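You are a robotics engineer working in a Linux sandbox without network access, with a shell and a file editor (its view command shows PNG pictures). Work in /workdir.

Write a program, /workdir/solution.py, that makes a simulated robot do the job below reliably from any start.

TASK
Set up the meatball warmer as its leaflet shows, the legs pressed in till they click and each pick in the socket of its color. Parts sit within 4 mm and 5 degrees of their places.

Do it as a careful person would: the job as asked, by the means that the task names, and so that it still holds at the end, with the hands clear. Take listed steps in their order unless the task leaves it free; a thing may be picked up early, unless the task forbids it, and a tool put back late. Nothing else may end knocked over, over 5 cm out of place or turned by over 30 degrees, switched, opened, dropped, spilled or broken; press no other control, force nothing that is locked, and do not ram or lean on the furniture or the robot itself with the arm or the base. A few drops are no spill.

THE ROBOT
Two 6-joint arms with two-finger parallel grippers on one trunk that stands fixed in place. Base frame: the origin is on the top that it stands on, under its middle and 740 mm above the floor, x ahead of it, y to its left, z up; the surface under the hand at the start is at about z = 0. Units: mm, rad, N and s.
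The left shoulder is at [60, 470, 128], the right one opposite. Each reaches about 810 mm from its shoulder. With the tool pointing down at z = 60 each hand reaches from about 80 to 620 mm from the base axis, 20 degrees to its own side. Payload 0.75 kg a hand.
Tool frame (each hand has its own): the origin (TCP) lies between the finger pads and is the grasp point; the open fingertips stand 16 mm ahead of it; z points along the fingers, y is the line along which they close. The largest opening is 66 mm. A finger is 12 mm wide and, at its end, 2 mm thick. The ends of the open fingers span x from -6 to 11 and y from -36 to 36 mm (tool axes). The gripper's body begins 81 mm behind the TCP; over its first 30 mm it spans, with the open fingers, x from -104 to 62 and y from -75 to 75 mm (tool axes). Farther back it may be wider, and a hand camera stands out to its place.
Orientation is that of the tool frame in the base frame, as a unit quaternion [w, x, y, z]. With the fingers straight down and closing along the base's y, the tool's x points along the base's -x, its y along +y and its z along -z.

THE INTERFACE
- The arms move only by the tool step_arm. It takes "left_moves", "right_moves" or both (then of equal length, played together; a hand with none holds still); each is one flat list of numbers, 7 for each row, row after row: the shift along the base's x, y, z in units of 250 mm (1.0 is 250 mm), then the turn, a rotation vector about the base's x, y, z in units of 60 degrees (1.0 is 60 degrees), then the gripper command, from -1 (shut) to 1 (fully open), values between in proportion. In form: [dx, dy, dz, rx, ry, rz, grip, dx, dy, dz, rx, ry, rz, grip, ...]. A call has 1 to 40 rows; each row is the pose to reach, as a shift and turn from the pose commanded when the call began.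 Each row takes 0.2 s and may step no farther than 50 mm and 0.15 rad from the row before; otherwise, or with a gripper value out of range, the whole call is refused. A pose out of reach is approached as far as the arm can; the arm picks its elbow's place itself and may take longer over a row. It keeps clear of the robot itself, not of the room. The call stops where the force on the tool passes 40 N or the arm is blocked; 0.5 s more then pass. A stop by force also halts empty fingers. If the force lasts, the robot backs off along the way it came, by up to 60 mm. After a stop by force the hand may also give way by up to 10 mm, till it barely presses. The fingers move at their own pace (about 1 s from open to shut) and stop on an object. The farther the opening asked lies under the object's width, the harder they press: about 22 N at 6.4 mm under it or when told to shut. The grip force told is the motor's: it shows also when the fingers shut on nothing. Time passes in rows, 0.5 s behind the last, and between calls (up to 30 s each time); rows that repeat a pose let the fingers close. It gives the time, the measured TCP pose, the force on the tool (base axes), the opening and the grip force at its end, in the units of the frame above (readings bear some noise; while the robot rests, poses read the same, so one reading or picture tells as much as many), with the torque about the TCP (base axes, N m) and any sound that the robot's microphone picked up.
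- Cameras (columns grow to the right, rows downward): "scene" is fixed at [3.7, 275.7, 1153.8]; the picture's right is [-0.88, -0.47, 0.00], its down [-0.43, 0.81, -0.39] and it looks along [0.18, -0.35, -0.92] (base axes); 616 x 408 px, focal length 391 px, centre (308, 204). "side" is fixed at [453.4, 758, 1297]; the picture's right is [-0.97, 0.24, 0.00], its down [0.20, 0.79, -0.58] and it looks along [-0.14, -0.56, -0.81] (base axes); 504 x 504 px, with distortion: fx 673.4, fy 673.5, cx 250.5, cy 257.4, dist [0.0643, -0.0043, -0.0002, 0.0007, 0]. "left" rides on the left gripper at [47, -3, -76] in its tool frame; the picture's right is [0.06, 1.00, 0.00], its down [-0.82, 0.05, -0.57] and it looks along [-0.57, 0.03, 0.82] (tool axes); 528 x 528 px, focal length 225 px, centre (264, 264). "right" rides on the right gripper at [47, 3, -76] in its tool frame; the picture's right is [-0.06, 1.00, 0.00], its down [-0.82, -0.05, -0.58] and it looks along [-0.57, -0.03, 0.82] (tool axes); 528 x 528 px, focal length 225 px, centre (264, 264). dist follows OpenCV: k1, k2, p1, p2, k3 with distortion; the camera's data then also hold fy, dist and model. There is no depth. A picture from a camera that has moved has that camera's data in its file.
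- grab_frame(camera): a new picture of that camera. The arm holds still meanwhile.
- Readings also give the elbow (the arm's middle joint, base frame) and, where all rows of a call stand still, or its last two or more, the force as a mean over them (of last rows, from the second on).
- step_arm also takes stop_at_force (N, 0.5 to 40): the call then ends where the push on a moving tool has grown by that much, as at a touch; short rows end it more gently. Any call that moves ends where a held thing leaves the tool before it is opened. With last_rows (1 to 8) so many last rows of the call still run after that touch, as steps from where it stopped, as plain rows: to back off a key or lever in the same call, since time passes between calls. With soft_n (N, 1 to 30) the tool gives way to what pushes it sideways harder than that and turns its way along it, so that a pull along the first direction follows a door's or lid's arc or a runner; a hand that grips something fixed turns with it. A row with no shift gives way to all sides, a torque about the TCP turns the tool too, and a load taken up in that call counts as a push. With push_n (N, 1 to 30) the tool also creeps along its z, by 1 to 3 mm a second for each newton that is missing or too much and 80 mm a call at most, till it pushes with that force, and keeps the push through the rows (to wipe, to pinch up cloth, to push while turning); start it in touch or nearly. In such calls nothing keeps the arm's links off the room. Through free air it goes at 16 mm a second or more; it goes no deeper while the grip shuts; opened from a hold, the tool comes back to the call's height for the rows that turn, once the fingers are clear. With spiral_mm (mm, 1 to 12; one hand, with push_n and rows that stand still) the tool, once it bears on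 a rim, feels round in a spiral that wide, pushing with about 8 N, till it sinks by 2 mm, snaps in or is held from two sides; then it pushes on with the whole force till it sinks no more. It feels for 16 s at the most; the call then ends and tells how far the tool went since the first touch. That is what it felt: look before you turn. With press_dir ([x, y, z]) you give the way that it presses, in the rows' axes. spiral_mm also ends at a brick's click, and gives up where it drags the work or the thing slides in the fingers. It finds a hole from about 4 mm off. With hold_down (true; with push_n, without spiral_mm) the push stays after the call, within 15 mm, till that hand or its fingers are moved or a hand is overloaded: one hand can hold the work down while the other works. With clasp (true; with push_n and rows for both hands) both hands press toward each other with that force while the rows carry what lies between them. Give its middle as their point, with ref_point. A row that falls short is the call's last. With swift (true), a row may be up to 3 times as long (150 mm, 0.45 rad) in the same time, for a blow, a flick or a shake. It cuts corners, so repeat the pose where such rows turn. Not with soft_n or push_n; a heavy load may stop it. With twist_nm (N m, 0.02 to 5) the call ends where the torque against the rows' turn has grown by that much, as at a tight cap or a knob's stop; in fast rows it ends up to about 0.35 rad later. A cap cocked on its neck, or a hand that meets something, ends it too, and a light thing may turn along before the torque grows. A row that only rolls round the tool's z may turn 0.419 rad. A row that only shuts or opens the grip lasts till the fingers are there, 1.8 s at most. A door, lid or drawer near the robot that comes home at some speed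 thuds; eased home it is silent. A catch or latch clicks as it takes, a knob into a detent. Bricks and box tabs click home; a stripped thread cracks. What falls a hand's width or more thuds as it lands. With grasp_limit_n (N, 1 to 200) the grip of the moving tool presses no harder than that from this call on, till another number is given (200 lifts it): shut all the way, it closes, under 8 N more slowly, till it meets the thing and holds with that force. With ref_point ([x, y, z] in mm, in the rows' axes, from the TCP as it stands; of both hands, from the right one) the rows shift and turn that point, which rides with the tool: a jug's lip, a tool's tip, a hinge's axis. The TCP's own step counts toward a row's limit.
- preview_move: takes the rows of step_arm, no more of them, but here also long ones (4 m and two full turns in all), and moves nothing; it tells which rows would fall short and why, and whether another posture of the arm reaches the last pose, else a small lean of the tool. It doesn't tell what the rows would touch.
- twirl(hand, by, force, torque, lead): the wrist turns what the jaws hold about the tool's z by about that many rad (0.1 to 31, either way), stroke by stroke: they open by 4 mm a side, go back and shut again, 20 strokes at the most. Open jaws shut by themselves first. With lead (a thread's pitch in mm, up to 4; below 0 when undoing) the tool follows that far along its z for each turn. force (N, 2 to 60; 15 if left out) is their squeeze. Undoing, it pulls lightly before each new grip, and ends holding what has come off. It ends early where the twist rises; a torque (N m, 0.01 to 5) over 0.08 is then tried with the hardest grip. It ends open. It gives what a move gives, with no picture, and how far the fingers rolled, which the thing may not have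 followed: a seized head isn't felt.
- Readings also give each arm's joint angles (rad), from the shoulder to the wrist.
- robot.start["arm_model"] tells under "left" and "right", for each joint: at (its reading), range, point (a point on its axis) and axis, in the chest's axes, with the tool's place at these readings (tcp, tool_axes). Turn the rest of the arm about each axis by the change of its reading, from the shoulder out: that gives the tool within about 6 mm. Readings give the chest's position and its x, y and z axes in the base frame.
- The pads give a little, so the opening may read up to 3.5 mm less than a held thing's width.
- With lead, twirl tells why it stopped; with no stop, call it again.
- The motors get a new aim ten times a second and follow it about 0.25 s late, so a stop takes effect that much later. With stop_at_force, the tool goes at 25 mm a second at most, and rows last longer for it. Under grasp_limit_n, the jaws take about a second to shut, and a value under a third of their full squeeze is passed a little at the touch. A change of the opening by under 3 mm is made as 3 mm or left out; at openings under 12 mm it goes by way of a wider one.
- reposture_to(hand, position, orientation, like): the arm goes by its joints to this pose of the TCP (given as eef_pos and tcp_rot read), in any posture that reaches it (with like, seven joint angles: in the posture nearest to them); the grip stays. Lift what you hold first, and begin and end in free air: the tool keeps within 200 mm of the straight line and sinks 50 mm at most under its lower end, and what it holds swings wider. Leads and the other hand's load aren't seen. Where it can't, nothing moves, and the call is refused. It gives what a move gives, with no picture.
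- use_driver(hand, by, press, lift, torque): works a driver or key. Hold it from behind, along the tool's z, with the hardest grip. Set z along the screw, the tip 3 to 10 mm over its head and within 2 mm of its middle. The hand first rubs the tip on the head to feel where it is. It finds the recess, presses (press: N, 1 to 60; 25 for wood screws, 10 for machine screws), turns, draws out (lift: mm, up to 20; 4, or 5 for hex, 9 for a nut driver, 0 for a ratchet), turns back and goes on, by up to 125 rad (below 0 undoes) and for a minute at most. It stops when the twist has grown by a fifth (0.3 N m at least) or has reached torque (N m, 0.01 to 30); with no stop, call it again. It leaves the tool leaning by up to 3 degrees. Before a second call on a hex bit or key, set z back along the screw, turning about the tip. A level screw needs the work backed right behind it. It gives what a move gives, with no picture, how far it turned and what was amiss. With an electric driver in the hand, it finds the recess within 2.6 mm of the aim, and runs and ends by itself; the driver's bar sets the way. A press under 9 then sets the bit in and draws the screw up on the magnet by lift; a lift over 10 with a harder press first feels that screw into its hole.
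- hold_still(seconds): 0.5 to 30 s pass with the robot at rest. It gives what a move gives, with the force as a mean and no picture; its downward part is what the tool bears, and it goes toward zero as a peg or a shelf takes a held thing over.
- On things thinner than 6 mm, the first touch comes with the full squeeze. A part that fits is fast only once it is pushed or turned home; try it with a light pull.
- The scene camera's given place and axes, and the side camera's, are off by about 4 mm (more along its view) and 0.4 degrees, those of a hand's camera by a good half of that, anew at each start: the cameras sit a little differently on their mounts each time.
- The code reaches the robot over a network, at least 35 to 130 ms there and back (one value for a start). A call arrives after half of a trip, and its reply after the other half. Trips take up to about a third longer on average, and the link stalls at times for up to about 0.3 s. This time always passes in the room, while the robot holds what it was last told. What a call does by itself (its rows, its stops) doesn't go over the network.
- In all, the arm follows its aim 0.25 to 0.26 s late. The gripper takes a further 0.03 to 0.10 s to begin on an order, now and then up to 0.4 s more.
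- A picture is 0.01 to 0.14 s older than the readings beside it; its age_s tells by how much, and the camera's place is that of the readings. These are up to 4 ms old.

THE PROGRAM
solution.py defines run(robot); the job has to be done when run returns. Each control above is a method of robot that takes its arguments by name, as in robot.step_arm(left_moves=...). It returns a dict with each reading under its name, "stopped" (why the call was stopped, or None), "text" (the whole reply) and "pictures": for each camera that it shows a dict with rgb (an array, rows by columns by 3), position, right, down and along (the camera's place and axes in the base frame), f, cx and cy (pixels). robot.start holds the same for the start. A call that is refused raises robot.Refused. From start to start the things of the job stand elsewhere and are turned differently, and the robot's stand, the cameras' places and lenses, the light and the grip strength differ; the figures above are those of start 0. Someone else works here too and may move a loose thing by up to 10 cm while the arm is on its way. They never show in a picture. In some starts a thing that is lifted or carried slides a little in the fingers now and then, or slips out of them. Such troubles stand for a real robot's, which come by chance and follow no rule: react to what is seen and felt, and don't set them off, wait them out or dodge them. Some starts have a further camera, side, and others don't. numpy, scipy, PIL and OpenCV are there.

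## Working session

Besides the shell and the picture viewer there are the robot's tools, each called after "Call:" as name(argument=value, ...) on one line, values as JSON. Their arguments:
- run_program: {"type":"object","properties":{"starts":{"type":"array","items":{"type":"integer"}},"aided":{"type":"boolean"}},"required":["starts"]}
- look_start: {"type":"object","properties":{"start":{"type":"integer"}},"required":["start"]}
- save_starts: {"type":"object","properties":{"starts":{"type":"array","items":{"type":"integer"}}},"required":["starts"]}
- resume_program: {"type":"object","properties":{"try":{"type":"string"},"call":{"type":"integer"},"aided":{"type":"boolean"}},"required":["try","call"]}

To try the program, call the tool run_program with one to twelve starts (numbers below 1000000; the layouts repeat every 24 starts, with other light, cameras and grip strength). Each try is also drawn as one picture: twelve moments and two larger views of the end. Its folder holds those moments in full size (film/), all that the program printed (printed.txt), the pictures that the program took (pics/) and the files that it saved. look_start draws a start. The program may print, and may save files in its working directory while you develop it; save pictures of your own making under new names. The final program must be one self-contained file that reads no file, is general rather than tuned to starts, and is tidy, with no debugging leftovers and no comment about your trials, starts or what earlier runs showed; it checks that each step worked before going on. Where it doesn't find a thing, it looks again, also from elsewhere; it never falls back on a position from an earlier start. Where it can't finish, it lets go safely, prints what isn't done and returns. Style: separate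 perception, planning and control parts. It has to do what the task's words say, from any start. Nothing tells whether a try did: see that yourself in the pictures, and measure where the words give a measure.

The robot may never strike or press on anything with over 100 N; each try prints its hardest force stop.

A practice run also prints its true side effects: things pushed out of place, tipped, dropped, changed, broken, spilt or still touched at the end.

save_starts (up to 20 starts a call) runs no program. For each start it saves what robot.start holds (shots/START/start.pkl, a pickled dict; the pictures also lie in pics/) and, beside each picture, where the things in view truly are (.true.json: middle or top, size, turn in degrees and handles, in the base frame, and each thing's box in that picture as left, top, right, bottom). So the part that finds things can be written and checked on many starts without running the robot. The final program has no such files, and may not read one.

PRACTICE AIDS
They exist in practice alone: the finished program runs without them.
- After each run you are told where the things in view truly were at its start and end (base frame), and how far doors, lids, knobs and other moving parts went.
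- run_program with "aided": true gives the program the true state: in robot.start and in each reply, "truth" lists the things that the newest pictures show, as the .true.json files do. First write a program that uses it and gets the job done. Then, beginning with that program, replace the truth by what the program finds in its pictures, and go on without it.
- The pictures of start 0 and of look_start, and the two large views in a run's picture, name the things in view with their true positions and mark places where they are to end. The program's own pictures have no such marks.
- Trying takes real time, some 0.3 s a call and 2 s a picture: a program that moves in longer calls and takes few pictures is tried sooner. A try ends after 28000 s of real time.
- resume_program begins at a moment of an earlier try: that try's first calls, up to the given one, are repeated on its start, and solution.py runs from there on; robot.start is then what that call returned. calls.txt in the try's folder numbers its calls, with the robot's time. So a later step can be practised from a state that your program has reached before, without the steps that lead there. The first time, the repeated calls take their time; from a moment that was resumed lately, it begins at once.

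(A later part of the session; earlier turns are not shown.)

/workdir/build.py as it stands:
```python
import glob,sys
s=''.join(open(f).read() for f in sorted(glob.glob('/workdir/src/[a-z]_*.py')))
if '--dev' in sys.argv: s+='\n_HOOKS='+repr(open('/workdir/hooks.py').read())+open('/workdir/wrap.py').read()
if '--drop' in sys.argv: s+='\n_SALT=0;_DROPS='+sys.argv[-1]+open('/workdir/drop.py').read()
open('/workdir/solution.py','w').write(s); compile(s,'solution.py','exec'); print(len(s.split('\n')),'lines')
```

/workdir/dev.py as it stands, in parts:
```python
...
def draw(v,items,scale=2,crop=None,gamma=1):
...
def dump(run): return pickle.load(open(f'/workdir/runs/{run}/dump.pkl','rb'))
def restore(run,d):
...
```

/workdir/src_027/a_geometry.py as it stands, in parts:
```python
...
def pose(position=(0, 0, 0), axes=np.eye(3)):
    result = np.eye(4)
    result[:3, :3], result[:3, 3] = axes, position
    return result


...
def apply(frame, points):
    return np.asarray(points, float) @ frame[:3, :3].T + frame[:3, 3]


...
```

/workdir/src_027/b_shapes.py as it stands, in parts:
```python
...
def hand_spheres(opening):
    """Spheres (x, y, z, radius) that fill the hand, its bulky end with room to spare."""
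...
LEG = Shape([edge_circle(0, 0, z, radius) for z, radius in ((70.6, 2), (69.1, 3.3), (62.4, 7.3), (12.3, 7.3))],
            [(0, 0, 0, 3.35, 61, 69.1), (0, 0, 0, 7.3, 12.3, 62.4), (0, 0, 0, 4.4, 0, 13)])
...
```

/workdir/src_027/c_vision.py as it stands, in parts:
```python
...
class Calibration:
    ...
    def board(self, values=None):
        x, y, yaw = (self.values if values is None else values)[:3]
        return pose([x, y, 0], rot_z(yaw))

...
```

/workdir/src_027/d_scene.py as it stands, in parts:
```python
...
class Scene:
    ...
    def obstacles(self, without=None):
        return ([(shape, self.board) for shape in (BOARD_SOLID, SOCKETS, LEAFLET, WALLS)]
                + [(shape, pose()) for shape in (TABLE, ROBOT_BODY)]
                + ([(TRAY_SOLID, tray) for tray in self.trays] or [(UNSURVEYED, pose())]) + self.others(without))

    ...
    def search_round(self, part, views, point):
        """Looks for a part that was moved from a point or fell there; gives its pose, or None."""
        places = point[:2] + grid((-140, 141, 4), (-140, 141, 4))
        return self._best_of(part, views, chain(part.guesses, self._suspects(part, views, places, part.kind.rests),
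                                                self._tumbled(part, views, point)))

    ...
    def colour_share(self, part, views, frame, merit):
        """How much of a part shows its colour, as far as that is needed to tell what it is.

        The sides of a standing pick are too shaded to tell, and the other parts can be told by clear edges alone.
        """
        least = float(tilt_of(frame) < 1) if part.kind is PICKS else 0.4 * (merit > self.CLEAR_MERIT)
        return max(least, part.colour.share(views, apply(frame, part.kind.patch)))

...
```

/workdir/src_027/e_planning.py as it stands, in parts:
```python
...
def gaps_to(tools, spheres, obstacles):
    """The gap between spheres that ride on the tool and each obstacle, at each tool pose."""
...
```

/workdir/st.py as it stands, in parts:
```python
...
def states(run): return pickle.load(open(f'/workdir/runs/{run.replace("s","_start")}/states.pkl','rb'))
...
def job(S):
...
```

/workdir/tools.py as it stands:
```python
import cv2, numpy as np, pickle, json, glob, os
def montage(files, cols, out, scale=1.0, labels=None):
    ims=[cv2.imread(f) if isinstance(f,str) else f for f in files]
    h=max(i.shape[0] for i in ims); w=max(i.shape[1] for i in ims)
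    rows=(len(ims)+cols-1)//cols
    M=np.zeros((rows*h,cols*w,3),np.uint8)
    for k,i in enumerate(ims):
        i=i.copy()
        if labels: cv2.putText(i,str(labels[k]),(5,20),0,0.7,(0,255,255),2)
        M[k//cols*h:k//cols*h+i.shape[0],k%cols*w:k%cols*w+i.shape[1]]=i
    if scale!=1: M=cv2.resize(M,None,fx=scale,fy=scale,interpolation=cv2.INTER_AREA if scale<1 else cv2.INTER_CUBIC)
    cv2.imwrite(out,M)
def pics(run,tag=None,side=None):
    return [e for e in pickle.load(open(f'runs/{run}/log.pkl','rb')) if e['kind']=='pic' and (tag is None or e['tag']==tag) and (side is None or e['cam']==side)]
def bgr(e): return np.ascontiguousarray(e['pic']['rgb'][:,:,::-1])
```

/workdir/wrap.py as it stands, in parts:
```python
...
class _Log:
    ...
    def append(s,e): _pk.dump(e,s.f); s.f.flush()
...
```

```bash
cd /workdir && python3 build.py && for s in 3100 3101 3102 3103 3104 3105; do echo == $s; grep -E "DROPPING (leg|[a-z]* pick)|left the tool" runs/028_start$s/trace.txt | grep -v TROUBLE | cut -c1-110; done; grep -n -A60 "DROPPING leg" runs/028_start3104/trace.txt | grep -vE "register|measure leg|home_in" | sed -n 1,200p | cut -c1-190 | awk '!/preview_move/' | head -90
```

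```text
2047 lines
== 3100
 184  275.6 step_arm stopped in row 5 (right hand): the held thing left the tool; the commanded pose is now th
 393  593.7 DROPPING leg 4 25 [ 221.7 -258.2  103.8]
== 3101
 391  535.3 DROPPING leg 5 23 [ 223.  -247.7  104.2]
 482  690.4 DROPPING leg 11 22 [ 252.9 -249.   104.4]
== 3102
 315  446.3 DROPPING leg 6 19 [ 235.1 -210.7   76.9]
 475  821.8 DROPPING leg 10 25 [ 267.8 -243.1  103.5]
 724 1166.1 step_arm stopped in row 7 (left hand): the held thing left the tool; the commanded pose is now the
1066 1698.5 DROPPING white pick 9 63 [ 312.4 -326.1  178.1]
1229 1950.5 DROPPING blue pick 6 68 [ 436.4 -323.8  117.4]
== 3103
 149  217.4 step_arm stopped in row 7 (right hand): the held thing left the tool; the commanded pose is now th
 177  256.1 step_arm stopped in row 6 (right hand): the held thing left the tool; the commanded pose is now th
 354  532.1 DROPPING leg 8 19 [ 250.2 -168.    76.5]
 737 1381.9 DROPPING leg 6 20 [ 229.5 -297.5  103.8]
== 3104
 321  461.4 DROPPING leg 10 36 [ 218.2 -313.1  148.1]
 540  805.5 DROPPING leg 9 24 [ 261.1 -174.2  102.2]
== 3105
 330  461.8 DROPPING leg 3 19 [ 221.8 -247.1   76.1]
 461  735.0 DROPPING leg 11 28 [ 270.9 -279.9  101.8]
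 958 1516.6 DROPPING red pick 6 47 [ 354.4 -323.4  130.7]
1120 1773.2 DROPPING orange pick 11 63 [ 397.1 -322.2  184. ]
140: 321  461.4 DROPPING leg 10 36 [ 218.2 -313.1  148.1]
141- 322  462.3 step_arm heard: thud
142- 322  462.3 TROUBLE in travel the leg was let go for practice
143- 322  462.3 TROUBLE in put the leg was let go for practice
144- 322  462.3 TROUBLE in advance the leg was let go for practice
145- 326  469.9   RECOVERED 4
146- 333  480.5   SEARCH leg 2 (array([ 233.5, -279.8,   17.3]), array([ 0.4,  0.9, -0. ]))
148- 339  521.3       colour 0.54
149- 339  521.3 LOCATED leg right [-120.5 -305.5   17.3] tilt [23.3 52.4] yaw 66.68
150- 339  521.3   plan right 5.24 grasp 82 to [ 302.9 -433.8   17.3] [1.  0.1 0. ] q [ 0.8 -0.   2.3  0.1  0.9 -0.5]
154- 349  561.8   GRABBED leg width 13.60 in hand [ 0.4 -0.1  1.6 -0.4  0.3  0.1]
157- 351  563.6     load [ 1.6  0.   1.6 -0.4  1.6 -0.3] width 13.60 q [ 0.8 -0.   2.3  0.1  0.9 -0.5]
160- 354  569.9     load [ 1.5 -0.   2.1 -0.4  2.4 -0.3] width 13.60 q [ 0.1 -0.   2.2  0.1  0.9 -0.2]
162- 361  576.2     lower True 2 [ 1.5  0.2 -0.6] F [1.9 0.5 5.9]
163- 364  581.3   PUT
165- 371  589.0       colour 0.74
166- 371  589.0 LOCATED leg right [ -34.8 -425.9   17.3] tilt [56.8  7.4] yaw -81.87
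167- 371  589.0   plan right 5.19 grasp 4 to [311.9  50.4  22.3] [0. 0. 1.] q [ 0.2  0.4  1.8  0.   1.5 -0. ]
171- 381  602.5   GRABBED leg width 13.60 in hand [-0.4 -0.3 -0.2 -0.3 -0.   0.2]
174- 383  604.3     load [ 0.8  0.1  0.7 -0.3 -1.1  0.1] width 13.60 q [ 0.2  0.4  1.8  0.   1.6 -0. ]
178- 387  615.3     load [ 0.9  0.1  0.6 -0.4 -1.6  0.3] width 13.60 q [ 0.9  0.5  1.6  1.2  0.8 -1.7]
180- 392  620.9     lower False 3 [-0.8  3.   9.4] F [ 0.5 -1.7 10.8]
184- 396  623.7     load [ 1.1  0.1  0.2 -0.7 -0.9  0.7] width 13.60 q [ 0.9  0.5  1.6  1.2  0.8 -1.7]
186- 412  638.6     lower False 2 [-0.7  2.2 10.3] F [-0.9 -2.3  7.3]
190- 416  641.6     load [ 1.3  0.1 -0.  -0.8 -0.7  0.8] width 13.60 q [ 0.9  0.5  1.6  1.2  0.8 -1.7]
192- 423  649.4     lower False 3 [-1.4  3.6  9.7] F [-0.6 -3.4 10.5]
196- 427  652.6     load [ 1.4  0.  -0.6 -0.8  0.5  0.9] width 13.60 q [ 0.9  0.5  1.6  1.2  0.8 -1.7]
198- 436  661.1     lower False 2 [-0.3  2.6 11.3] F [ 0.6 -2.2  9.4]
--
257: 540  805.5 DROPPING leg 9 24 [ 261.1 -174.2  102.2]
258- 541  806.5 TROUBLE in travel the leg was let go for practice
259- 541  806.5 TROUBLE in put the leg was let go for practice
260- 541  806.5 TROUBLE in advance the leg was let go for practice
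261- 545  814.1   RECOVERED 4
262- 552  822.3   SEARCH leg 2 (array([259.2, -24.7,  27.3]), array([ 0.,  1., -0.]))
266- 558  859.5       colour 0.49
267- 564  869.8   SEARCH leg 2 (array([ 265.3, -137.4,   27.3]), array([0.1, 1. , 0. ]))
271- 570  906.9       colour 0.49
272- 570  906.9 LOCATED leg right [ -79.7 -166.6   27.3] tilt [ 5.9 57. ] yaw -95.27
273- 570  906.9   plan right 5.81 grasp 7 to [ 280.4 -387.4   17.3] [ 0.7 -0.7  0. ] q [ 0.9  0.1  2.3  1.   0.4 -1.5]
277- 577  944.3 step_arm stopped in row 4 (right hand): the force on the tool passed its limit at 42 N (the readings are from after the stop); the commanded pose is now the measured one
279- 577  944.3 TROUBLE in grab the right arm was stopped (stopped in row 4 (right hand): the force on the tool passed its limit at 42 N (the readings are from after the stop); the commanded
280- 577  944.3 TROUBLE in advance the right arm was stopped (stopped in row 4 (right hand): the force on the tool passed its limit at 42 N (the readings are from after the stop); the comman
281- 580  949.2   RECOVERED 3
285- 587  957.6       colour 0.59
286- 587  957.6 LOCATED leg right [ -79.7 -166.7   27.3] tilt [ 5.9 57. ] yaw 84.82
287- 587  957.6   plan right 5.72 grasp 7 to [ 294.9 -379.3   17.3] [ 0.5 -0.8  0. ] q [ 0.9  0.1  2.3  1.   0.4 -1.5]
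291- 593  994.1 step_arm stopped in row 3 (right hand): the force on the tool passed its limit at 49 N (the readings are from after the stop); the commanded pose is now the measured one
293- 593  994.1 TROUBLE in grab the right arm was stopped (stopped in row 3 (right hand): the force on the tool passed its limit at 49 N (the readings are from after the stop); the commanded
294- 593  994.1 TROUBLE in advance the right arm was stopped (stopped in row 3 (right hand): the force on the tool passed its limit at 49 N (the readings are from after the stop); the comman
295- 596  999.0   RECOVERED 3
299- 603 1007.7       colour 0.59
300- 603 1007.7 LOCATED leg right [ -79.8 -166.6   27.3] tilt [ 6. 57.] yaw 84.69
301- 603 1007.7   plan right 5.75 grasp 7 to [ 317.4 -388.2   17.3] [ 0.7 -0.7  0. ] q [ 0.9  0.1  2.3  1.   0.4 -1.5]
305- 609 1044.2 step_arm stopped in row 3 (right hand): the force on the tool passed its limit at 48 N (the readings are from after the stop); the commanded pose is now the measured one
307- 609 1044.2 TROUBLE in grab the right arm was stopped (stopped in row 3 (right hand): the force on the tool passed its limit at 48 N (the readings are from after the stop); the commanded
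308- 609 1044.2 TROUBLE in advance the right arm was stopped (stopped in row 3 (right hand): the force on the tool passed its limit at 48 N (the readings are from after the stop); the comman
309- 612 1049.6   RECOVERED 3
313- 619 1058.2       colour 0.59
314- 619 1058.2 LOCATED leg right [ -79.7 -166.7   27.3] tilt [ 5.9 57. ] yaw -95.41
315- 619 1058.2   plan right 5.75 grasp 7 to [ 317.4 -388.2   17.3] [ 0.7 -0.7  0. ] q [ 0.9  0.1  2.3  1.   0.4 -1.5]
```

```bash
cd /workdir && sed -n 198,278p runs/028_start3104/trace.txt | grep -vE "preview_move|register|measure leg" | cut -c1-170; cat dev.py | cut -c1-200; cat st.py | cut -c1-220; ls runs/028_start3104/pics | grep png | tail -42 | head -14 | tr '\n' ' '
```

```text
 436  661.1     lower False 2 [-0.3  2.6 11.3] F [ 0.6 -2.2  9.4]
 440  664.1     load [ 1.3  0.  -0.8 -0.9  1.3  0.9] width 13.60 q [ 0.9  0.5  1.6  1.2  0.8 -1.8]
 443  667.5     home_in 3 [-0.5  0.1  2.3] [-0.  0.  0.]
 445  669.8     lower False 2 [ 0.1  2.4 11. ] F [ 1.1 -0.9  9. ]
 446  671.3 TROUBLE in put the leg does not go into its place
 446  671.3 TROUBLE in advance the leg does not go into its place
 451  682.0     load [-0.2  0.3  1.4 -0.4  8.2  0.3] width 13.60 q [ 0.2  0.3  1.8  0.   1.6 -0.1]
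 455  686.4     home_in 4 [-0.4 -0.1  2. ] [-0.2 -0.2 -0.2]
 459  690.2     lower True 4 [1.3 0.9 0.1] F [2.8 0.2 3.7]
 462  695.4   PUT
 462  695.4   RECOVERED 16
 469  704.2       colour 0.74
 469  704.2 LOCATED leg right [ -32.7 -424.    17.3] tilt [56.9  6.9] yaw -172.16
 469  704.2   plan right 7.19 grasp 4 to [311.9  50.4  22.3] [0. 0. 1.] q [ 0.2  0.4  1.8  0.1  1.5 -0. ]
 476  715.5     home_in 3 [-0.  -0.7  2.8] [-0.1  0.1  0.1]
 479  718.8   GRABBED leg width 13.60 in hand [ 0.5 -0.2 -0.9 -0.3 -0.   0. ]
 481  720.5     load [ 1.6  0.1 -0.2 -0.  -1.2 -0.4] width 13.60 q [ 0.2  0.4  1.8  0.   1.6 -0. ]
 485  731.1     load [ 2.6  0.1  1.4 -0.3 -3.1 -0. ] width 13.60 q [ 0.9  0.5  1.6  1.2  0.8 -1.7]
 488  734.1     home_in 3 [-0.2  0.3  1.1] [ 0.2 -0.3 -0.1]
 491  737.0     lower True 3 [-1.2  0.3 -0.1] F [1.9 0.9 3.8]
 494  742.0   PUT
 501  751.3       colour 0.89
 501  751.3 LOCATED leg right [-33.3  57.   23.7] tilt [ 0.1 -0.1] yaw 105.01
 501  751.3   plan left 2.31 grasp 0 to [311.9  50.4  22.3] [0. 0. 1.] q [-1.   0.5  1.3  0.1  1.5  0.1]
 509  765.6     home_in 2 [0.  0.5 2.4] [0.  0.2 0.1]
 512  768.7   GRABBED leg width 5.40 in hand [ 0.   0.3  0.   0.2  0.2 -0.1]
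 515  771.6 step_arm heard: snap
 518  776.3     PRESS True 15
 518  776.3 DONE leg 0.00
 526  787.4       colour 0.89
 526  787.4 LOCATED leg right [-127.5 -221.9   11.5] tilt [1.8 8. ] yaw 1.21
 526  787.4   plan right 2.54 grasp 1 to [410.3  -7.9  22.3] [0. 0. 1.] q [ 1.  -0.1  2.3  0.1  0.9 -0.4]
 533  797.9     home_in 3 [ 0.  -0.4  2.2] [-0.  -0.2  0.2]
 536  800.9   GRABBED leg width 13.60 in hand [ 0.3  0.2 -0.7  0.1  0.1 -0.3]
 538  802.7     load [ 1.   0.1 -0.5 -0.7 -0.6 -0.1] width 13.60 q [ 1.  -0.1  2.2  0.1  0.9 -0.4]
 540  805.5 DROPPING leg 9 24 [ 261.1 -174.2  102.2]
 541  806.5 TROUBLE in travel the leg was let go for practice
 541  806.5 TROUBLE in put the leg was let go for practice
 541  806.5 TROUBLE in advance the leg was let go for practice
 545  814.1   RECOVERED 4
 552  822.3   SEARCH leg 2 (array([259.2, -24.7,  27.3]), array([ 0.,  1., -0.]))
 558  859.5       colour 0.49
 564  869.8   SEARCH leg 2 (array([ 265.3, -137.4,   27.3]), array([0.1, 1. , 0. ]))
 570  906.9       colour 0.49
 570  906.9 LOCATED leg right [ -79.7 -166.6   27.3] tilt [ 5.9 57. ] yaw -95.27
 570  906.9   plan right 5.81 grasp 7 to [ 280.4 -387.4   17.3] [ 0.7 -0.7  0. ] q [ 0.9  0.1  2.3  1.   0.4 -1.5]
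 577  944.3 step_arm stopped in row 4 (right hand): the force on the tool passed its limit at 42 N (the readings are from after the stop); the commanded pose is now the m
 577  944.3 TROUBLE in home_in the right arm was stopped (stopped in row 4 (right hand): the force on the tool passed its limit at 42 N (the readings are from after the s
import glob, pickle, json, sys
exec(''.join(open(f).read() for f in sorted(glob.glob('/workdir/src/[a-e]_*.py'))))
from tools import montage, pics, bgr
np.set_printoptions(suppress=True,linewidth=200,precision=2)
def reading_pose(r,side):
    w,x,y,z=r[side+'_tcp_rot']; return pose(r[side+'_eef_pos'],Rotation.from_quat([x,y,z,w]).as_matrix())
def draw(v,items,scale=2,crop=None,gamma=1):
    im=cv2.resize((255*(np.clip(v.tone**2-8,0,255)[:,:,::-1]/255.)**gamma).astype(np.uint8),None,fx=scale,fy=scale,interpolation=cv2.INTER_CUBIC); allp=[]
    for k,(sh,fr) in enumerate(items):
        S,px,n=v.outline(sh,fr); ok=v.sees(apply(fr,S[:,:3])); allp.append(px)
        for u,o in zip((px+.5)*scale-.5,ok):
            if o: cv2.circle(im,(int(round(u[0])),int(round(u[1]))),1,[(0,255,0),(255,0,255),(255,255,0)][k%3],-1)
    if crop:
        c=np.clip((allp[0].min(0)+allp[0].max(0))/2*scale,crop//2,np.array(im.shape[1::-1])-crop//2).astype(int); im=im[c[1]-crop//2:c[1]+crop//2,c[0]-crop//2:c[0]+crop//2]
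    return im
def calibrate_old(run,guess):
    P=pics(run); given={}; mounts={}
    for side in ('left','right'):
        E=[e for e in P if e['cam']==side]
        given[side]=from_twist(np.mean([to_twist(inverse(reading_pose(e['r'],side))@camera_pose(e['pic'])) for e in E],0))
        V=[View(e['pic'],given[side]) for e in E if e['tag']=='board'][:3]
        f=track(V,finger_shape(66),np.eye(4),spread(3,0.02)); mounts[side]=inverse(f.frame)@given[side]
    cal=Calibration(guess,mounts)
    def view(e):
        side=e['cam']; q=solve_joints(side,camera_pose(e['pic'])@inverse(given[side])); v=View(e['pic'],cal.camera(side,q)); v.mask_fingers(cal.tool(side,q),e['r'][side+'_width']); v.q=q; return v
    B=[e for e in P if e['tag']=='board']; n=len(B)//2
    for e in B[:8]+B[n:n+8]:
        v=view(e); f=track([v],BOARD,cal.board(),cal.board_uncertainty(e['cam'],v.q),4000)
        if f.score>.5: cal.add(e['cam'],v.q,inverse(v.camera)@f.frame,f.information)
        else: print('miss',f.score)
    return cal,view,P
def load(run):
    f=open(f'/workdir/runs/{run}/log.pkl','rb'); L=[]
    while f.peek(1): L.append(pickle.load(f))
    return L[0] if isinstance(L[0],list) else L
def unpack(r):
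    r=dict(r)
    if r.get('pictures'): r['pictures']={k:dict(p,rgb=cv2.imdecode(p['rgb'],1)) for k,p in r['pictures'].items()}
    return r
def cmds(L,side):
    T=reading_pose(L[0][2],side); out=[]
    for n,(name,kw,r) in enumerate(L):
        if name=='step_arm' and side+'_moves' in kw and 'refused' not in r:
            R=np.reshape(kw[side+'_moves'],(-1,7)); x=R[-1]; T=pose(T[:3,3]+x[:3]*250,rotation(x[3:6]*60*DEG)@T[:3,:3])
            qj=np.array(r[side+'_joint angles'])[[0,1,3,4,5,6]]*(np.array([-1,1,1,-1,1,-1]) if side=='left' else 1)
            out.append((n,len(R),solve_joints(side,T),solve_joints(side,reading_pose(r,side)),qj))
    return out
def c8(k):
    D=pickle.load(open(f'/workdir/tmp/c8_{k}.pkl','rb')); cal=Calibration({}); cal.__dict__.update(D['cal'])
    V={s:[cal.view(s,p[0],65.9) for p in D['P'][s]] for s in ('left','right')}
    for s in V:
        for v,p in zip(V[s],D['P'][s]): v.truth=p[2]
    return cal,V,D

_L={}
def dump(run): return pickle.load(open(f'/workdir/runs/{run}/dump.pkl','rb'))
def restore(run,d):
    if run not in _L: _L.clear(); _L[run]=load(run)
    class C:
        def board(s): return d['board']
    sc=Scene(C()); sc.trays=d['trays']
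    for p,f in zip(sc.parts,d['frames']): p.frame=f
    V=[]
    for e in d['views']:
        v=View(unpack(_L[run][e['n']][2])['pictures'][e['side']],e['camera']); v.tool=e['tool']; v.grey=e['grey']; v.side=e['side']; v.mask_fingers(e['opening']); v.truth=_L[run][e['n']][2].get('truth
    p=sc.parts[d['index']]; sc._block(V,p)
    return sc,p,V
"""states saved at troubles -> a Job of the current code"""
import glob,pickle,sys,time
exec(''.join(open(f).read() for f in sorted(glob.glob('/workdir/src/[a-z]_*.py'))))
np.set_printoptions(suppress=True,linewidth=200,precision=2)
def states(run): return pickle.load(open(f'/workdir/runs/{run.replace("s","_start")}/states.pkl','rb'))
class Rob:
    class Refused(Exception): pass
    start=pickle.load(open('/workdir/shots/0/start.pkl','rb'))
    def preview_move(s,**k): return dict(text='every row is in reach')
def job(S):
    j=Job(Rob()); j.calibration.__dict__.update(S['cal']); j.scene.trays=S['trays']
    for p,f,d in zip(j.scene.parts,S['frames'],S['placed']): p.frame,p.placed=f,d
    for k,a in j.arms.items(): a.reading=S['readings'][k]; a.aim=S['aims'][k]
    j.arm=j.arms[S['side']]; L=S['load']
    if L: j.grasp=Grasp(**L['grasp']); j.load=Load(j.scene.parts[L['index']],j.grasp,L['frame'],L['origin'])
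    j.seats={j.scene.parts[i]:Seat(**s) for i,s in S['seats'].items()}
    return j
526_right.png 530_right.png 543_right.png 546_right.png 552_left.png 569_right.png 572_right.png 575_right.png 585_right.png 596_right.png 599_right.png 603_right.png 606_right.png 609_right.png 
```

```bash
cd /workdir && cat > tmp/a3.py <<'E'
import sys; sys.path.insert(0,'/workdir')
from st import *
def load(run):
    f=open(f'/workdir/runs/{run}/log.pkl','rb'); L=[]
    while f.peek(1): L.append(pickle.load(f))
    return L
L=load('028_start3104'); SS=states('028s3104'); print([(s['n'],s['why'][:30]) for s in SS])
D=pickle.load(open('/workdir/runs/028_start3104/dump.pkl','rb'))
j=job(SS[-1]); d=[e for e in D if e['n']<=577][-1]
for p,f in zip(j.scene.parts,d['frames']): p.frame=f
leg=j.scene.parts[d['index']]; print('board',j.scene.board[:3,3],'tray',j.scene.trays[1][:3,3],'leg',leg.centre)
for n in (573,574,575,576,577,592,593):
    name,kw,r=L[n]
    if name!='step_arm': continue
    j.arm.reading=r; t=j.arm.tool; sp=hand_spheres(r['right_width']); ob=j.scene.obstacles(leg)
    g=np.array([gaps_to([t],s[None],ob)[:,0] for s in sp]); k=np.unravel_index(g.argmin(),g.shape)
    print(n,len(kw['right_moves'])//7,t[:3,3],t[:3,2],t[:3,0],'F',r['right_force'],'M',r['right_moment'],round(g.min(),1),sp[k[0]],k[1],j.arm.joints)
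print(apply(t,np.array([[-104,0,-111],[-104,0,-140],[62,0,-81],[0,75,-81],[0,-75,-81],[0,0,16]])))
print(L[577][2]['text'][:400])
E
python3 tmp/a3.py; ls runs/028_start3104/film
```

```text
[(136, 'travel: the candle cup was let'), (322, 'travel: the leg was let go for'), (541, 'travel: the leg was let go for')]
board [344.26  -7.14   0.  ] tray [ 339.42 -320.38   -0.08] leg [ 266.18 -138.45   27.3 ]
574 1 [ 266.63 -136.51   69.58] [ 0.06  0.57 -0.82] [-0.09 -0.81 -0.58] F [0.5, 3.4, 1.6] M [0.03, -0.28, -0.09] 6.8 [  3.51 -14.44  15.2    0.99] 1 [ 0.86  0.    2.27  0.85  0.47 -1.33]
575 5 [ 267.09 -137.06   60.59] [ 0.07  0.58 -0.81] [-0.08 -0.81 -0.59] F [-1.8, -8.5, 17.7] M [-0.09, -0.04, 0.08] 0.1 [ -0.98 -14.24  15.2    0.99] 1 [ 0.86  0.02  2.29  0.92  0.43 -1.41]
576 3 [ 267.36 -137.11   60.38] [ 0.07  0.59 -0.8 ] [-0.08 -0.8  -0.59] F [-9.4, -24.1, 30.0] M [-0.11, -0.09, 0.0] -0.1 [ -0.98 -13.89  15.2    0.99] 1 [ 0.85  0.02  2.3   0.96  0.44 -1.45]
577 4 [ 267.23 -137.21   60.57] [ 0.07  0.59 -0.8 ] [-0.08 -0.8  -0.6 ] F [-1.6, -5.3, 6.7] M [-0.05, -0.33, -0.24] 0.1 [ -0.98 -14.09  15.2    0.99] 1 [ 0.85  0.02  2.3   0.97  0.44 -1.46]
592 5 [ 265.91 -136.02   61.24] [ 0.06  0.58 -0.81] [-0.08 -0.81 -0.59] F [-2.7, -9.3, 14.8] M [-0.08, 0.01, 0.13] 0.5 [ -0.98 -14.09  15.2    0.99] 1 [ 0.85  0.02  2.29  0.92  0.45 -1.41]
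593 3 [ 266.18 -136.25   61.04] [ 0.06  0.59 -0.8 ] [-0.08 -0.8  -0.59] F [-2.7, -4.7, 6.2] M [-0.06, -0.29, -0.22] 0.4 [ -0.98 -13.89  15.2    0.99] 1 [ 0.85  0.02  2.29  0.96  0.45 -1.45]
[[ 267.38 -118.57  212.12]
 [ 265.57 -135.7   235.44]
 [ 256.26 -233.74   89.37]
 [ 186.49 -176.6   125.92]
 [ 335.74 -191.61  126.48]
 [ 267.18 -126.8    48.17]]
clock: 944.3
left_eef_pos: [276.5, 454.8, 238.9]
left_tcp_rot: [-0.02, 0.034, 0.998, 0.042]
left_force: [-0.5, -0.4, 0.2]
left_moment: [0.01, -0.03, -0.01]
left_width: 10.9
left_gripper_force: 0.1
left_joint angles: [0.143, -0.438, 0.0, 1.965, -0.079, 1.663, 0.068]
left_elbow: [-12.0, 479.9, 425.0]
right_eef_pos: [263.5, -134.0, 64.4]
right_tcp_rot: [0.244, -0.641, 0.696, 0.211]
right_force: [-1.6
00_0s.png
01_33s.png
02_72s.png
03_133s.png
04_198s.png
05_281s.png
06_395s.png
07_581s.png
08_803s.png
09_949s.png
10_1139s.png
11_1356s.png
```

```bash
cd /workdir && for s in 3101 3102 3103 3105; do echo == $s; awk '/DROPPING leg/{f=1} /DONE leg/{if(f)print; f=0} f' runs/028_start$s/trace.txt | grep -E "DROPPING|SEARCH|LOCATED|plan |lower|DONE|TROUBLE in advance" | sed -E 's/array//g; s/ q \[.*//; s/ +/ /g' | cut -c1-110 | awk '!s[substr($0,13,40)]++' | head -34; done
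```

```text
== 3101
 391 535.3 DROPPING leg 5 23 [ 223. -247.7 104.2]
 392 537.0 TROUBLE in advance the leg was let go for practice
 403 552.6 SEARCH leg 2 (([ 251.4, -208.4, 21.9]), ([0.5, 0.8, 0.2]))
 409 590.6 LOCATED leg right [ -98.9 -187. 13.7] tilt [30.8 46.4] yaw -40.44
 409 590.6 plan right 4.90 grasp 4 to [399.2 -51.2 22.3] [0. 0. 1.]
 433 623.1 lower True 3 [-0.2 -0. -1. ] F [-3.2 -2. 3.7]
 443 638.7 LOCATED leg right [66. 0. 23.5] tilt [0. 0.1] yaw 105.00
 443 638.7 plan right 2.58 grasp 0 to [399.2 -51.2 22.3] [0. 0. 1.]
 461 661.0 DONE leg 0.00
 482 690.4 DROPPING leg 11 22 [ 252.9 -249. 104.4]
 494 707.1 SEARCH leg 2 (([ 313.1, -190.9, 15.4]), ([ 1., 0., -0.]))
 500 745.2 LOCATED leg right [ -50.7 -145.1 7.3] tilt [57.3 1.2] yaw 91.65
 500 745.2 TROUBLE in plan no grasp takes the leg to its place
 500 745.2 TROUBLE in advance no grasp takes the leg to its place
 506 758.3 LOCATED leg right [ -50.6 -145.1 7.3] tilt [57.3 1.3] yaw 91.68
 518 784.2 LOCATED leg right [ -50.6 -145.2 7.3] tilt [57.3 1.4] yaw 91.84
 530 809.7 LOCATED leg right [ -50.6 -145. 7.3] tilt [57.3 1.1] yaw 91.54
== 3102
 315 446.3 DROPPING leg 6 19 [ 235.1 -210.7 76.9]
 316 447.3 TROUBLE in advance the leg was let go for practice
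 327 464.0 SEARCH leg 2 (([251.6, -72.4, 27.3]), ([ 0., 1., -0.]))
 339 510.8 SEARCH leg 2 (([ 272.7, -185.1, 27.3]), ([-1., 0., -0.]))
 351 557.6 SEARCH leg 2 (([245.2, -77.8, 49.9]), ([-0.3, 0. , 1. ]))
 357 595.0 TROUBLE in advance the leg is not seen clearly
 363 603.7 SEARCH leg 2 (([ 209.9, -190.8, 7.3]), ([-0.7, 0.7, -0. ]))
 369 641.4 LOCATED leg right [ -98.8 -159.7 7.3] tilt [-42.9 38. ] yaw -131.09
 369 641.4 plan right 3.95 grasp 6 to [ 277.9 -463.2 17.3] [1. 0. 0.]
 390 701.4 lower True 2 [-1. 1.1 0.2] F [-1.5 -0.2 16.5]
 400 714.8 LOCATED leg right [ -56.1 -410.1 17.3] tilt [57.3 1.8] yaw -177.70
 400 714.8 plan right 5.10 grasp 3 to [304.1 3.8 22.3] [0. 0. 1.]
 425 752.6 lower True 3 [0.5 1.5 1. ] F [1.4 2.4 3.5]
 435 768.3 LOCATED leg right [-32.9 57.4 23.5] tilt [-0.2 -0.3] yaw 120.00
 435 768.3 plan right 2.49 grasp 0 to [304.1 3.8 22.3] [0. 0. 1.]
 454 792.9 DONE leg 0.00
 475 821.8 DROPPING leg 10 25 [ 267.8 -243.1 103.5]
 487 839.4 SEARCH leg 2 (([ 268.8, -242.7, 44.6]), ([-0., 0., 1.]))
 493 848.0 LOCATED leg right [ -66. -189.5 10. ] tilt [-0. 0.] yaw 53.39
 493 848.0 plan right 2.92 grasp 0 to [402.6 -54.2 22.3] [0. 0. 1.]
 514 876.4 lower True 3 [-0. 0.5 -0.3] F [4.8 6.1 5. ]
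 524 891.7 LOCATED leg right [66.3 0.1 23.7] tilt [-0. -0.1] yaw 45.00
 524 891.7 plan right 2.57 grasp 0 to [402.6 -54.2 22.3] [0. 0. 1.]
== 3103
 354 532.1 DROPPING leg 8 19 [ 250.2 -168. 76.5]
 355 533.6 TROUBLE in advance the leg was let go for practice
 370 548.8 lower False 2 [ 4.2 7.3 14.8] F [ 2.1 4.9 18.6]
 379 558.6 lower False 3 [ 3.8 8.3 12.1] F [ 1.4 1.7 17.8]
 396 576.1 lower False 3 [ 4.7 7.5 11. ] F [-0.6 1. 17.6]
 413 593.9 lower False 3 [ 3.9 6.1 11.7] F [-1.3 -5. 17.9]
 424 605.3 lower False 3 [ 3.5 7. 11.5] F [-6.7 -2.5 19.9]
 435 654.5 SEARCH leg 2 (([ 272. , -182.3, 27.3]), ([1., 0., 0.]))
 447 702.7 SEARCH leg 2 (([ 196.1, -203. , 8.8]), ([ 0.4, 0.9, -0.2]))
 459 750.5 SEARCH leg 2 (([ 196. , -202.7, 11.3]), ([ 0.4, 0.9, -0.1]))
 465 788.0 SEARCH leg 2 (([ 326.2, -183.9, 31.8]), ([1., 0., 0.]))
 465 788.0 LOCATED leg right [-156. -183.2 15. ] tilt [23.2 51.9] yaw -42.52
 465 788.0 plan right 3.58 grasp 5 to [ 275.4 -456.5 17.3] [1. 0.1 0. ]
 485 845.1 lower True 2 [1.3 0.6 0.5] F [ 3.5 0.6 12.5]
 495 859.7 LOCATED leg right [ -63.5 -407.4 17.3] tilt [57.2 3.9] yaw -176.54
 495 859.7 plan right 5.15 grasp 4 to [302.9 8. 22.3] [0. 0. 1.]
 516 893.2 lower True 3 [0.5 0.9 0.3] F [1.6 0.7 4.4]
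 526 909.6 LOCATED leg right [-33.1 57.1 23.8] tilt [-0.2 -0.3] yaw 105.02
 526 909.6 plan right 2.49 grasp 0 to [302.9 8. 22.3] [0. 0. 1.]
 547 936.8 DONE leg 0.00
 737 1381.9 DROPPING leg 6 20 [ 229.5 -297.5 103.8]
 738 1383.8 TROUBLE in advance the leg was let go for practice
 749 1404.5 SEARCH leg 2 None
 755 1442.4 SEARCH leg 2 (([ 272.7, -177.2, 27.3]), ([-1. , 0.1, -0. ]))
 773 1532.7 SEARCH leg 2 (([ 270.6, -336.9, 17.3]), ([0., 1., 0.]))
 785 1584.0 SEARCH leg 2 (([ 302.6, -367.3, 36. ]), ([-0.5, -0.1, 0.9]))
 791 1622.7 TROUBLE in advance the leg is not seen clearly
 797 1634.7 SEARCH leg 2 (([ 310.8, -182.7, 48.6]), ([0.1, 0.1, 1. ]))
 809 1685.9 SEARCH leg 2 (([ 315.7, -181.2, 27.3]), ([ 1., -0., 0.]))
 827 1775.6 SEARCH leg 2 (([ 346.7, -179.8, 27.3]), ([ 1., 0., -0.]))
 881 1934.8 SEARCH leg 12 (([494.1, 155.4, 17.3]), ([ 0., 1., -0.]))
 887 1970.8 LOCATED leg right [157.6 161.7 17.3] tilt [-0.9 57.3] yaw 89.11
 887 1970.8 TROUBLE in plan no grasp takes the leg to its place
 887 1970.8 TROUBLE in advance no grasp takes the leg to its place
== 3105
 330 461.8 DROPPING leg 3 19 [ 221.8 -247.1 76.1]
 331 463.1 TROUBLE in advance the leg was let go for practice
 342 479.9 SEARCH leg 2 (([ 215.1, -237.4, 17. ]), ([-0. , -0.8, 0.6]))
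 354 525.7 SEARCH leg 2 (([ 221.5, -211.4, 14.2]), ([ 0.1, 1. , -0.3]))
 360 563.0 LOCATED leg right [-118.2 -194.1 25.2] tilt [ 3.9 54.7] yaw -102.20
 360 563.0 plan right 3.47 grasp 6 to [ 260.8 -458.7 17.3] [1. 0. 0.]
 380 619.5 lower True 2 [ 0.3 -0.5 -0.6] F [-4.9 -2.3 13.9]
 390 633.1 LOCATED leg right [ -75.9 -409.8 17.3] tilt [57.2 2.7] yaw -177.40
 390 633.1 plan right 5.10 grasp 4 to [304.2 6.7 22.3] [0. 0. 1.]
 411 665.8 lower True 3 [-0.1 0.5 -0.1] F [1.7 1. 4. ]
 421 680.8 LOCATED leg right [-33.4 57. 23.6] tilt [ 0.1 -0.1] yaw 104.96
 421 680.8 plan right 2.49 grasp 0 to [304.2 6.7 22.3] [0. 0. 1.]
 440 705.2 DONE leg 0.00
 461 735.0 DROPPING leg 11 28 [ 270.9 -279.9 101.8]
 473 752.5 SEARCH leg 2 (([ 309.6, -224.8, 17.3]), ([-0.6, 0.8, 0. ]))
 479 790.1 LOCATED leg right [ -4. -199.1 17.3] tilt [-37.7 43.2] yaw -48.97
 479 790.1 plan right 3.65 grasp 6 to [ 251.5 -459.8 17.3] [1. 0.1 0. ]
 507 856.3 lower True 2 [ 0.7 0.7 -0.3] F [0.3 0.3 5.5]
 517 870.2 SEARCH green pick 2 (([ 293.7, -324.9, 15.7]), ([-0.4, -0.9, 0. ]))
 517 870.2 LOCATED leg right [ -88.4 -418.2 17.3] tilt [57.3 2.1] yaw 2.49
 517 870.2 plan right 5.03 grasp 4 to [403.2 -50.5 22.3] [0. 0. 1.]
 537 903.4 lower False 2 [ 0.3 0.1 10.5] F [-5.1 -5.3 6.7]
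 547 912.5 lower True 3 [0.1 2.2 1.7] F [2.8 2.9 5.1]
 557 929.9 LOCATED leg right [65.8 -0.1 23.5] tilt [ 0.1 -0.1] yaw 106.29
 557 929.9 plan right 2.63 grasp 0 to [403.2 -50.5 22.3] [0. 0. 1.]
```

```bash
cd /workdir && cat > tmp/a4.py <<'E'
import sys; sys.path.insert(0,'/workdir')
from dev import *
import time
CASES={'3102:327':(209.9,-190.8,7.3),'3102:339':(209.9,-190.8,7.3),'3103:435':(196,-203,11),'3104:552':(265.3,-137.4,27.3),'3105:342':(221.5,-211.4,14.2),'3104:333':(233.5,-279.8,17.3),'3101:403':(251.4,-208.4,21.9),'3101:494':(318,-194,7.3),'3105:473':(309.6,-224.8,17.3)}
ims=[]
for c in sys.argv[1:] or CASES:
    s,n=c.split(':'); run='028_start'+s; d=[e for e in dump(run) if e['n']==int(n) and isinstance(e['doubt'],str)][0]
    sc,p,V=restore(run,d); p.frame=None; p.guesses=d['prior']; log=[]; o=sc.identify
    def idf(p,v,r):
        f,m=o(p,v,r); log.append((round(m,2),round(sc.colour_share(p,v,f,m),2),int(np.linalg.norm(apply(r,LEG.centre)-CASES[c])),int(np.linalg.norm(apply(f,LEG.centre)-CASES[c])))); return f,m
    sc.identify=idf; t=time.time(); f=sc.search_round(p,V,d['pivot'][0])
    print(c,'point',d['pivot'][0].round(),'miss',None if f is None else int(np.linalg.norm(apply(f,LEG.centre)-CASES[c])),int(time.time()-t),'s',' '.join('%.2f/%.2f/%d>%d'%l for l in log),flush=True)
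    ims+=[draw(v,[(LEG,f if f is not None else pose())],1)[20:300,80:440] for v in V]
montage(ims,4,'tmp/m.png',1,['']*len(ims))
E
python3 tmp/a4.py 3102:327 3103:435 3104:552 3105:342; for s in 3100 3101 3102 3103 3104 3105; do grep -B2 -A1 "colour" runs/028_start$s/trace.txt | awk '/measure leg/{m=$7} /colour/{c=$4; getline; if(m!="" && ($0~/LOCATED leg/ && $0!~/ 2[23]\.[0-9]\] tilt/|| $0!~/LOCATED/)) printf "%s/%s%s ",m,c,($0~/LOCATED/?"+":"-"); m=""}'; echo; done
```

```text
3102:327 point [ 235. -208.   35.] miss 127 58 s 0.31/0.00/41>39 0.39/0.69/118>122 0.42/0.64/123>122 0.36/0.54/102>107 0.37/0.74/136>135 0.51/0.30/145>148 0.44/0.27/156>156 0.45/0.74/127>127 0.47/0.18/157>162 0.35/0.74/59>60 0.40/0.74/64>65 0.37/0.59/55>54 0.35/0.64/56>53 0.45/0.25/9>1
3103:435 point [ 223. -255.   45.] miss 80 52 s 0.23/0.10/67>64 0.27/0.35/68>73 0.66/0.69/122>121 0.34/0.54/97>99 0.37/0.00/85>74 0.26/0.19/186>199 0.42/0.15/144>135 0.39/0.00/145>143 0.35/0.79/86>80 0.46/0.25/97>98 0.34/0.49/135>131 0.48/0.17/29>7 0.34/0.35/78>84 0.65/0.79/125>121 0.36/0.49/125>125
3104:552 point [ 262. -173.   35.] miss 112 68 s 0.44/0.35/36>21 0.39/0.89/101>103 0.36/0.84/81>85 0.33/0.30/60>63 0.42/0.15/14>11 0.46/0.79/97>112 0.47/0.69/96>100 0.46/0.35/99>110 0.55/0.44/15>12 0.54/0.44/13>0 0.54/0.44/7>0 0.54/0.49/12>0 0.46/0.10/33>37 0.50/0.47/26>1
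3105:342 point [ 222. -256.   45.] miss 26 58 s 0.55/0.54/53>51 0.49/0.54/47>50 0.53/0.69/61>52 0.22/0.20/169>178 0.72/0.84/108>104 0.34/0.49/93>94 0.44/0.64/36>18 0.39/0.89/63>60 0.38/0.00/116>114 0.36/0.84/117>128 0.45/0.64/28>18 0.47/0.44/14>14 0.49/0.84/38>26 0.52/0.44/14>6 0.42/0.69/38>21
0.65/0.89+ 0.68/0.89+ 0.29/0.69- 0.33/0.64- 0.28/0.49- 0.34/0.44- 0.31/0.79- 0.31/0.64- 0.42/0.17- 0.37/0.74- 0.26/0.74- 0.33/0.59- 0.29/0.59- 0.34/0.20- 0.36/0.59- 0.23/0.69- 0.31/0.49- 
0.68/0.89+ 0.70/0.84+ 0.61/0.40+ 0.76/0.74+ 0.65/0.54+ 0.66/0.59+ 0.65/0.54+ 0.66/0.62+ 0.68/0.54+ 0.65/0.54+ 0.63/0.62+ 0.68/0.54+ 0.68/0.54+ 
0.73/0.89+ 0.40/0.49- 0.32/0.84- 0.29/0.59- 0.69/0.74+ 0.70/0.69+ 0.72/0.84+ 0.79/0.84+ 0.79/0.84+ 
0.67/0.84+ 0.31/0.74- 0.62/0.17- 0.65/0.32- 0.63/0.74+ 0.72/0.89+ 0.32/0.10- 0.32/0.84- 0.28/0.84- 0.26/0.79- 0.39/0.64- 0.39/0.44- 0.68/0.89+ 0.31/0.64- 0.28/0.40- 0.25/0.10- 0.32/0.69- 0.29/0.69- 0.33/0.89- 0.48/0.64+ 0.49/0.89+ 0.51/0.89+ 0.51/0.74+ 0.52/0.59+ 
0.67/0.79+ 0.64/0.54+ 0.65/0.74+ 0.64/0.74+ 0.72/0.89+ 0.32/0.49- 0.63/0.49+ 0.64/0.59+ 0.61/0.59+ 0.63/0.59+ 0.64/0.59+ 0.61/0.59+ 0.64/0.54+ 0.63/0.64+ 0.64/0.54+ 
0.72/0.84+ 0.36/0.79- 0.72/0.40+ 0.68/0.74+ 0.76/0.84+ 0.68/0.84+ 0.45/0.74- 0.70/0.84+ 
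```

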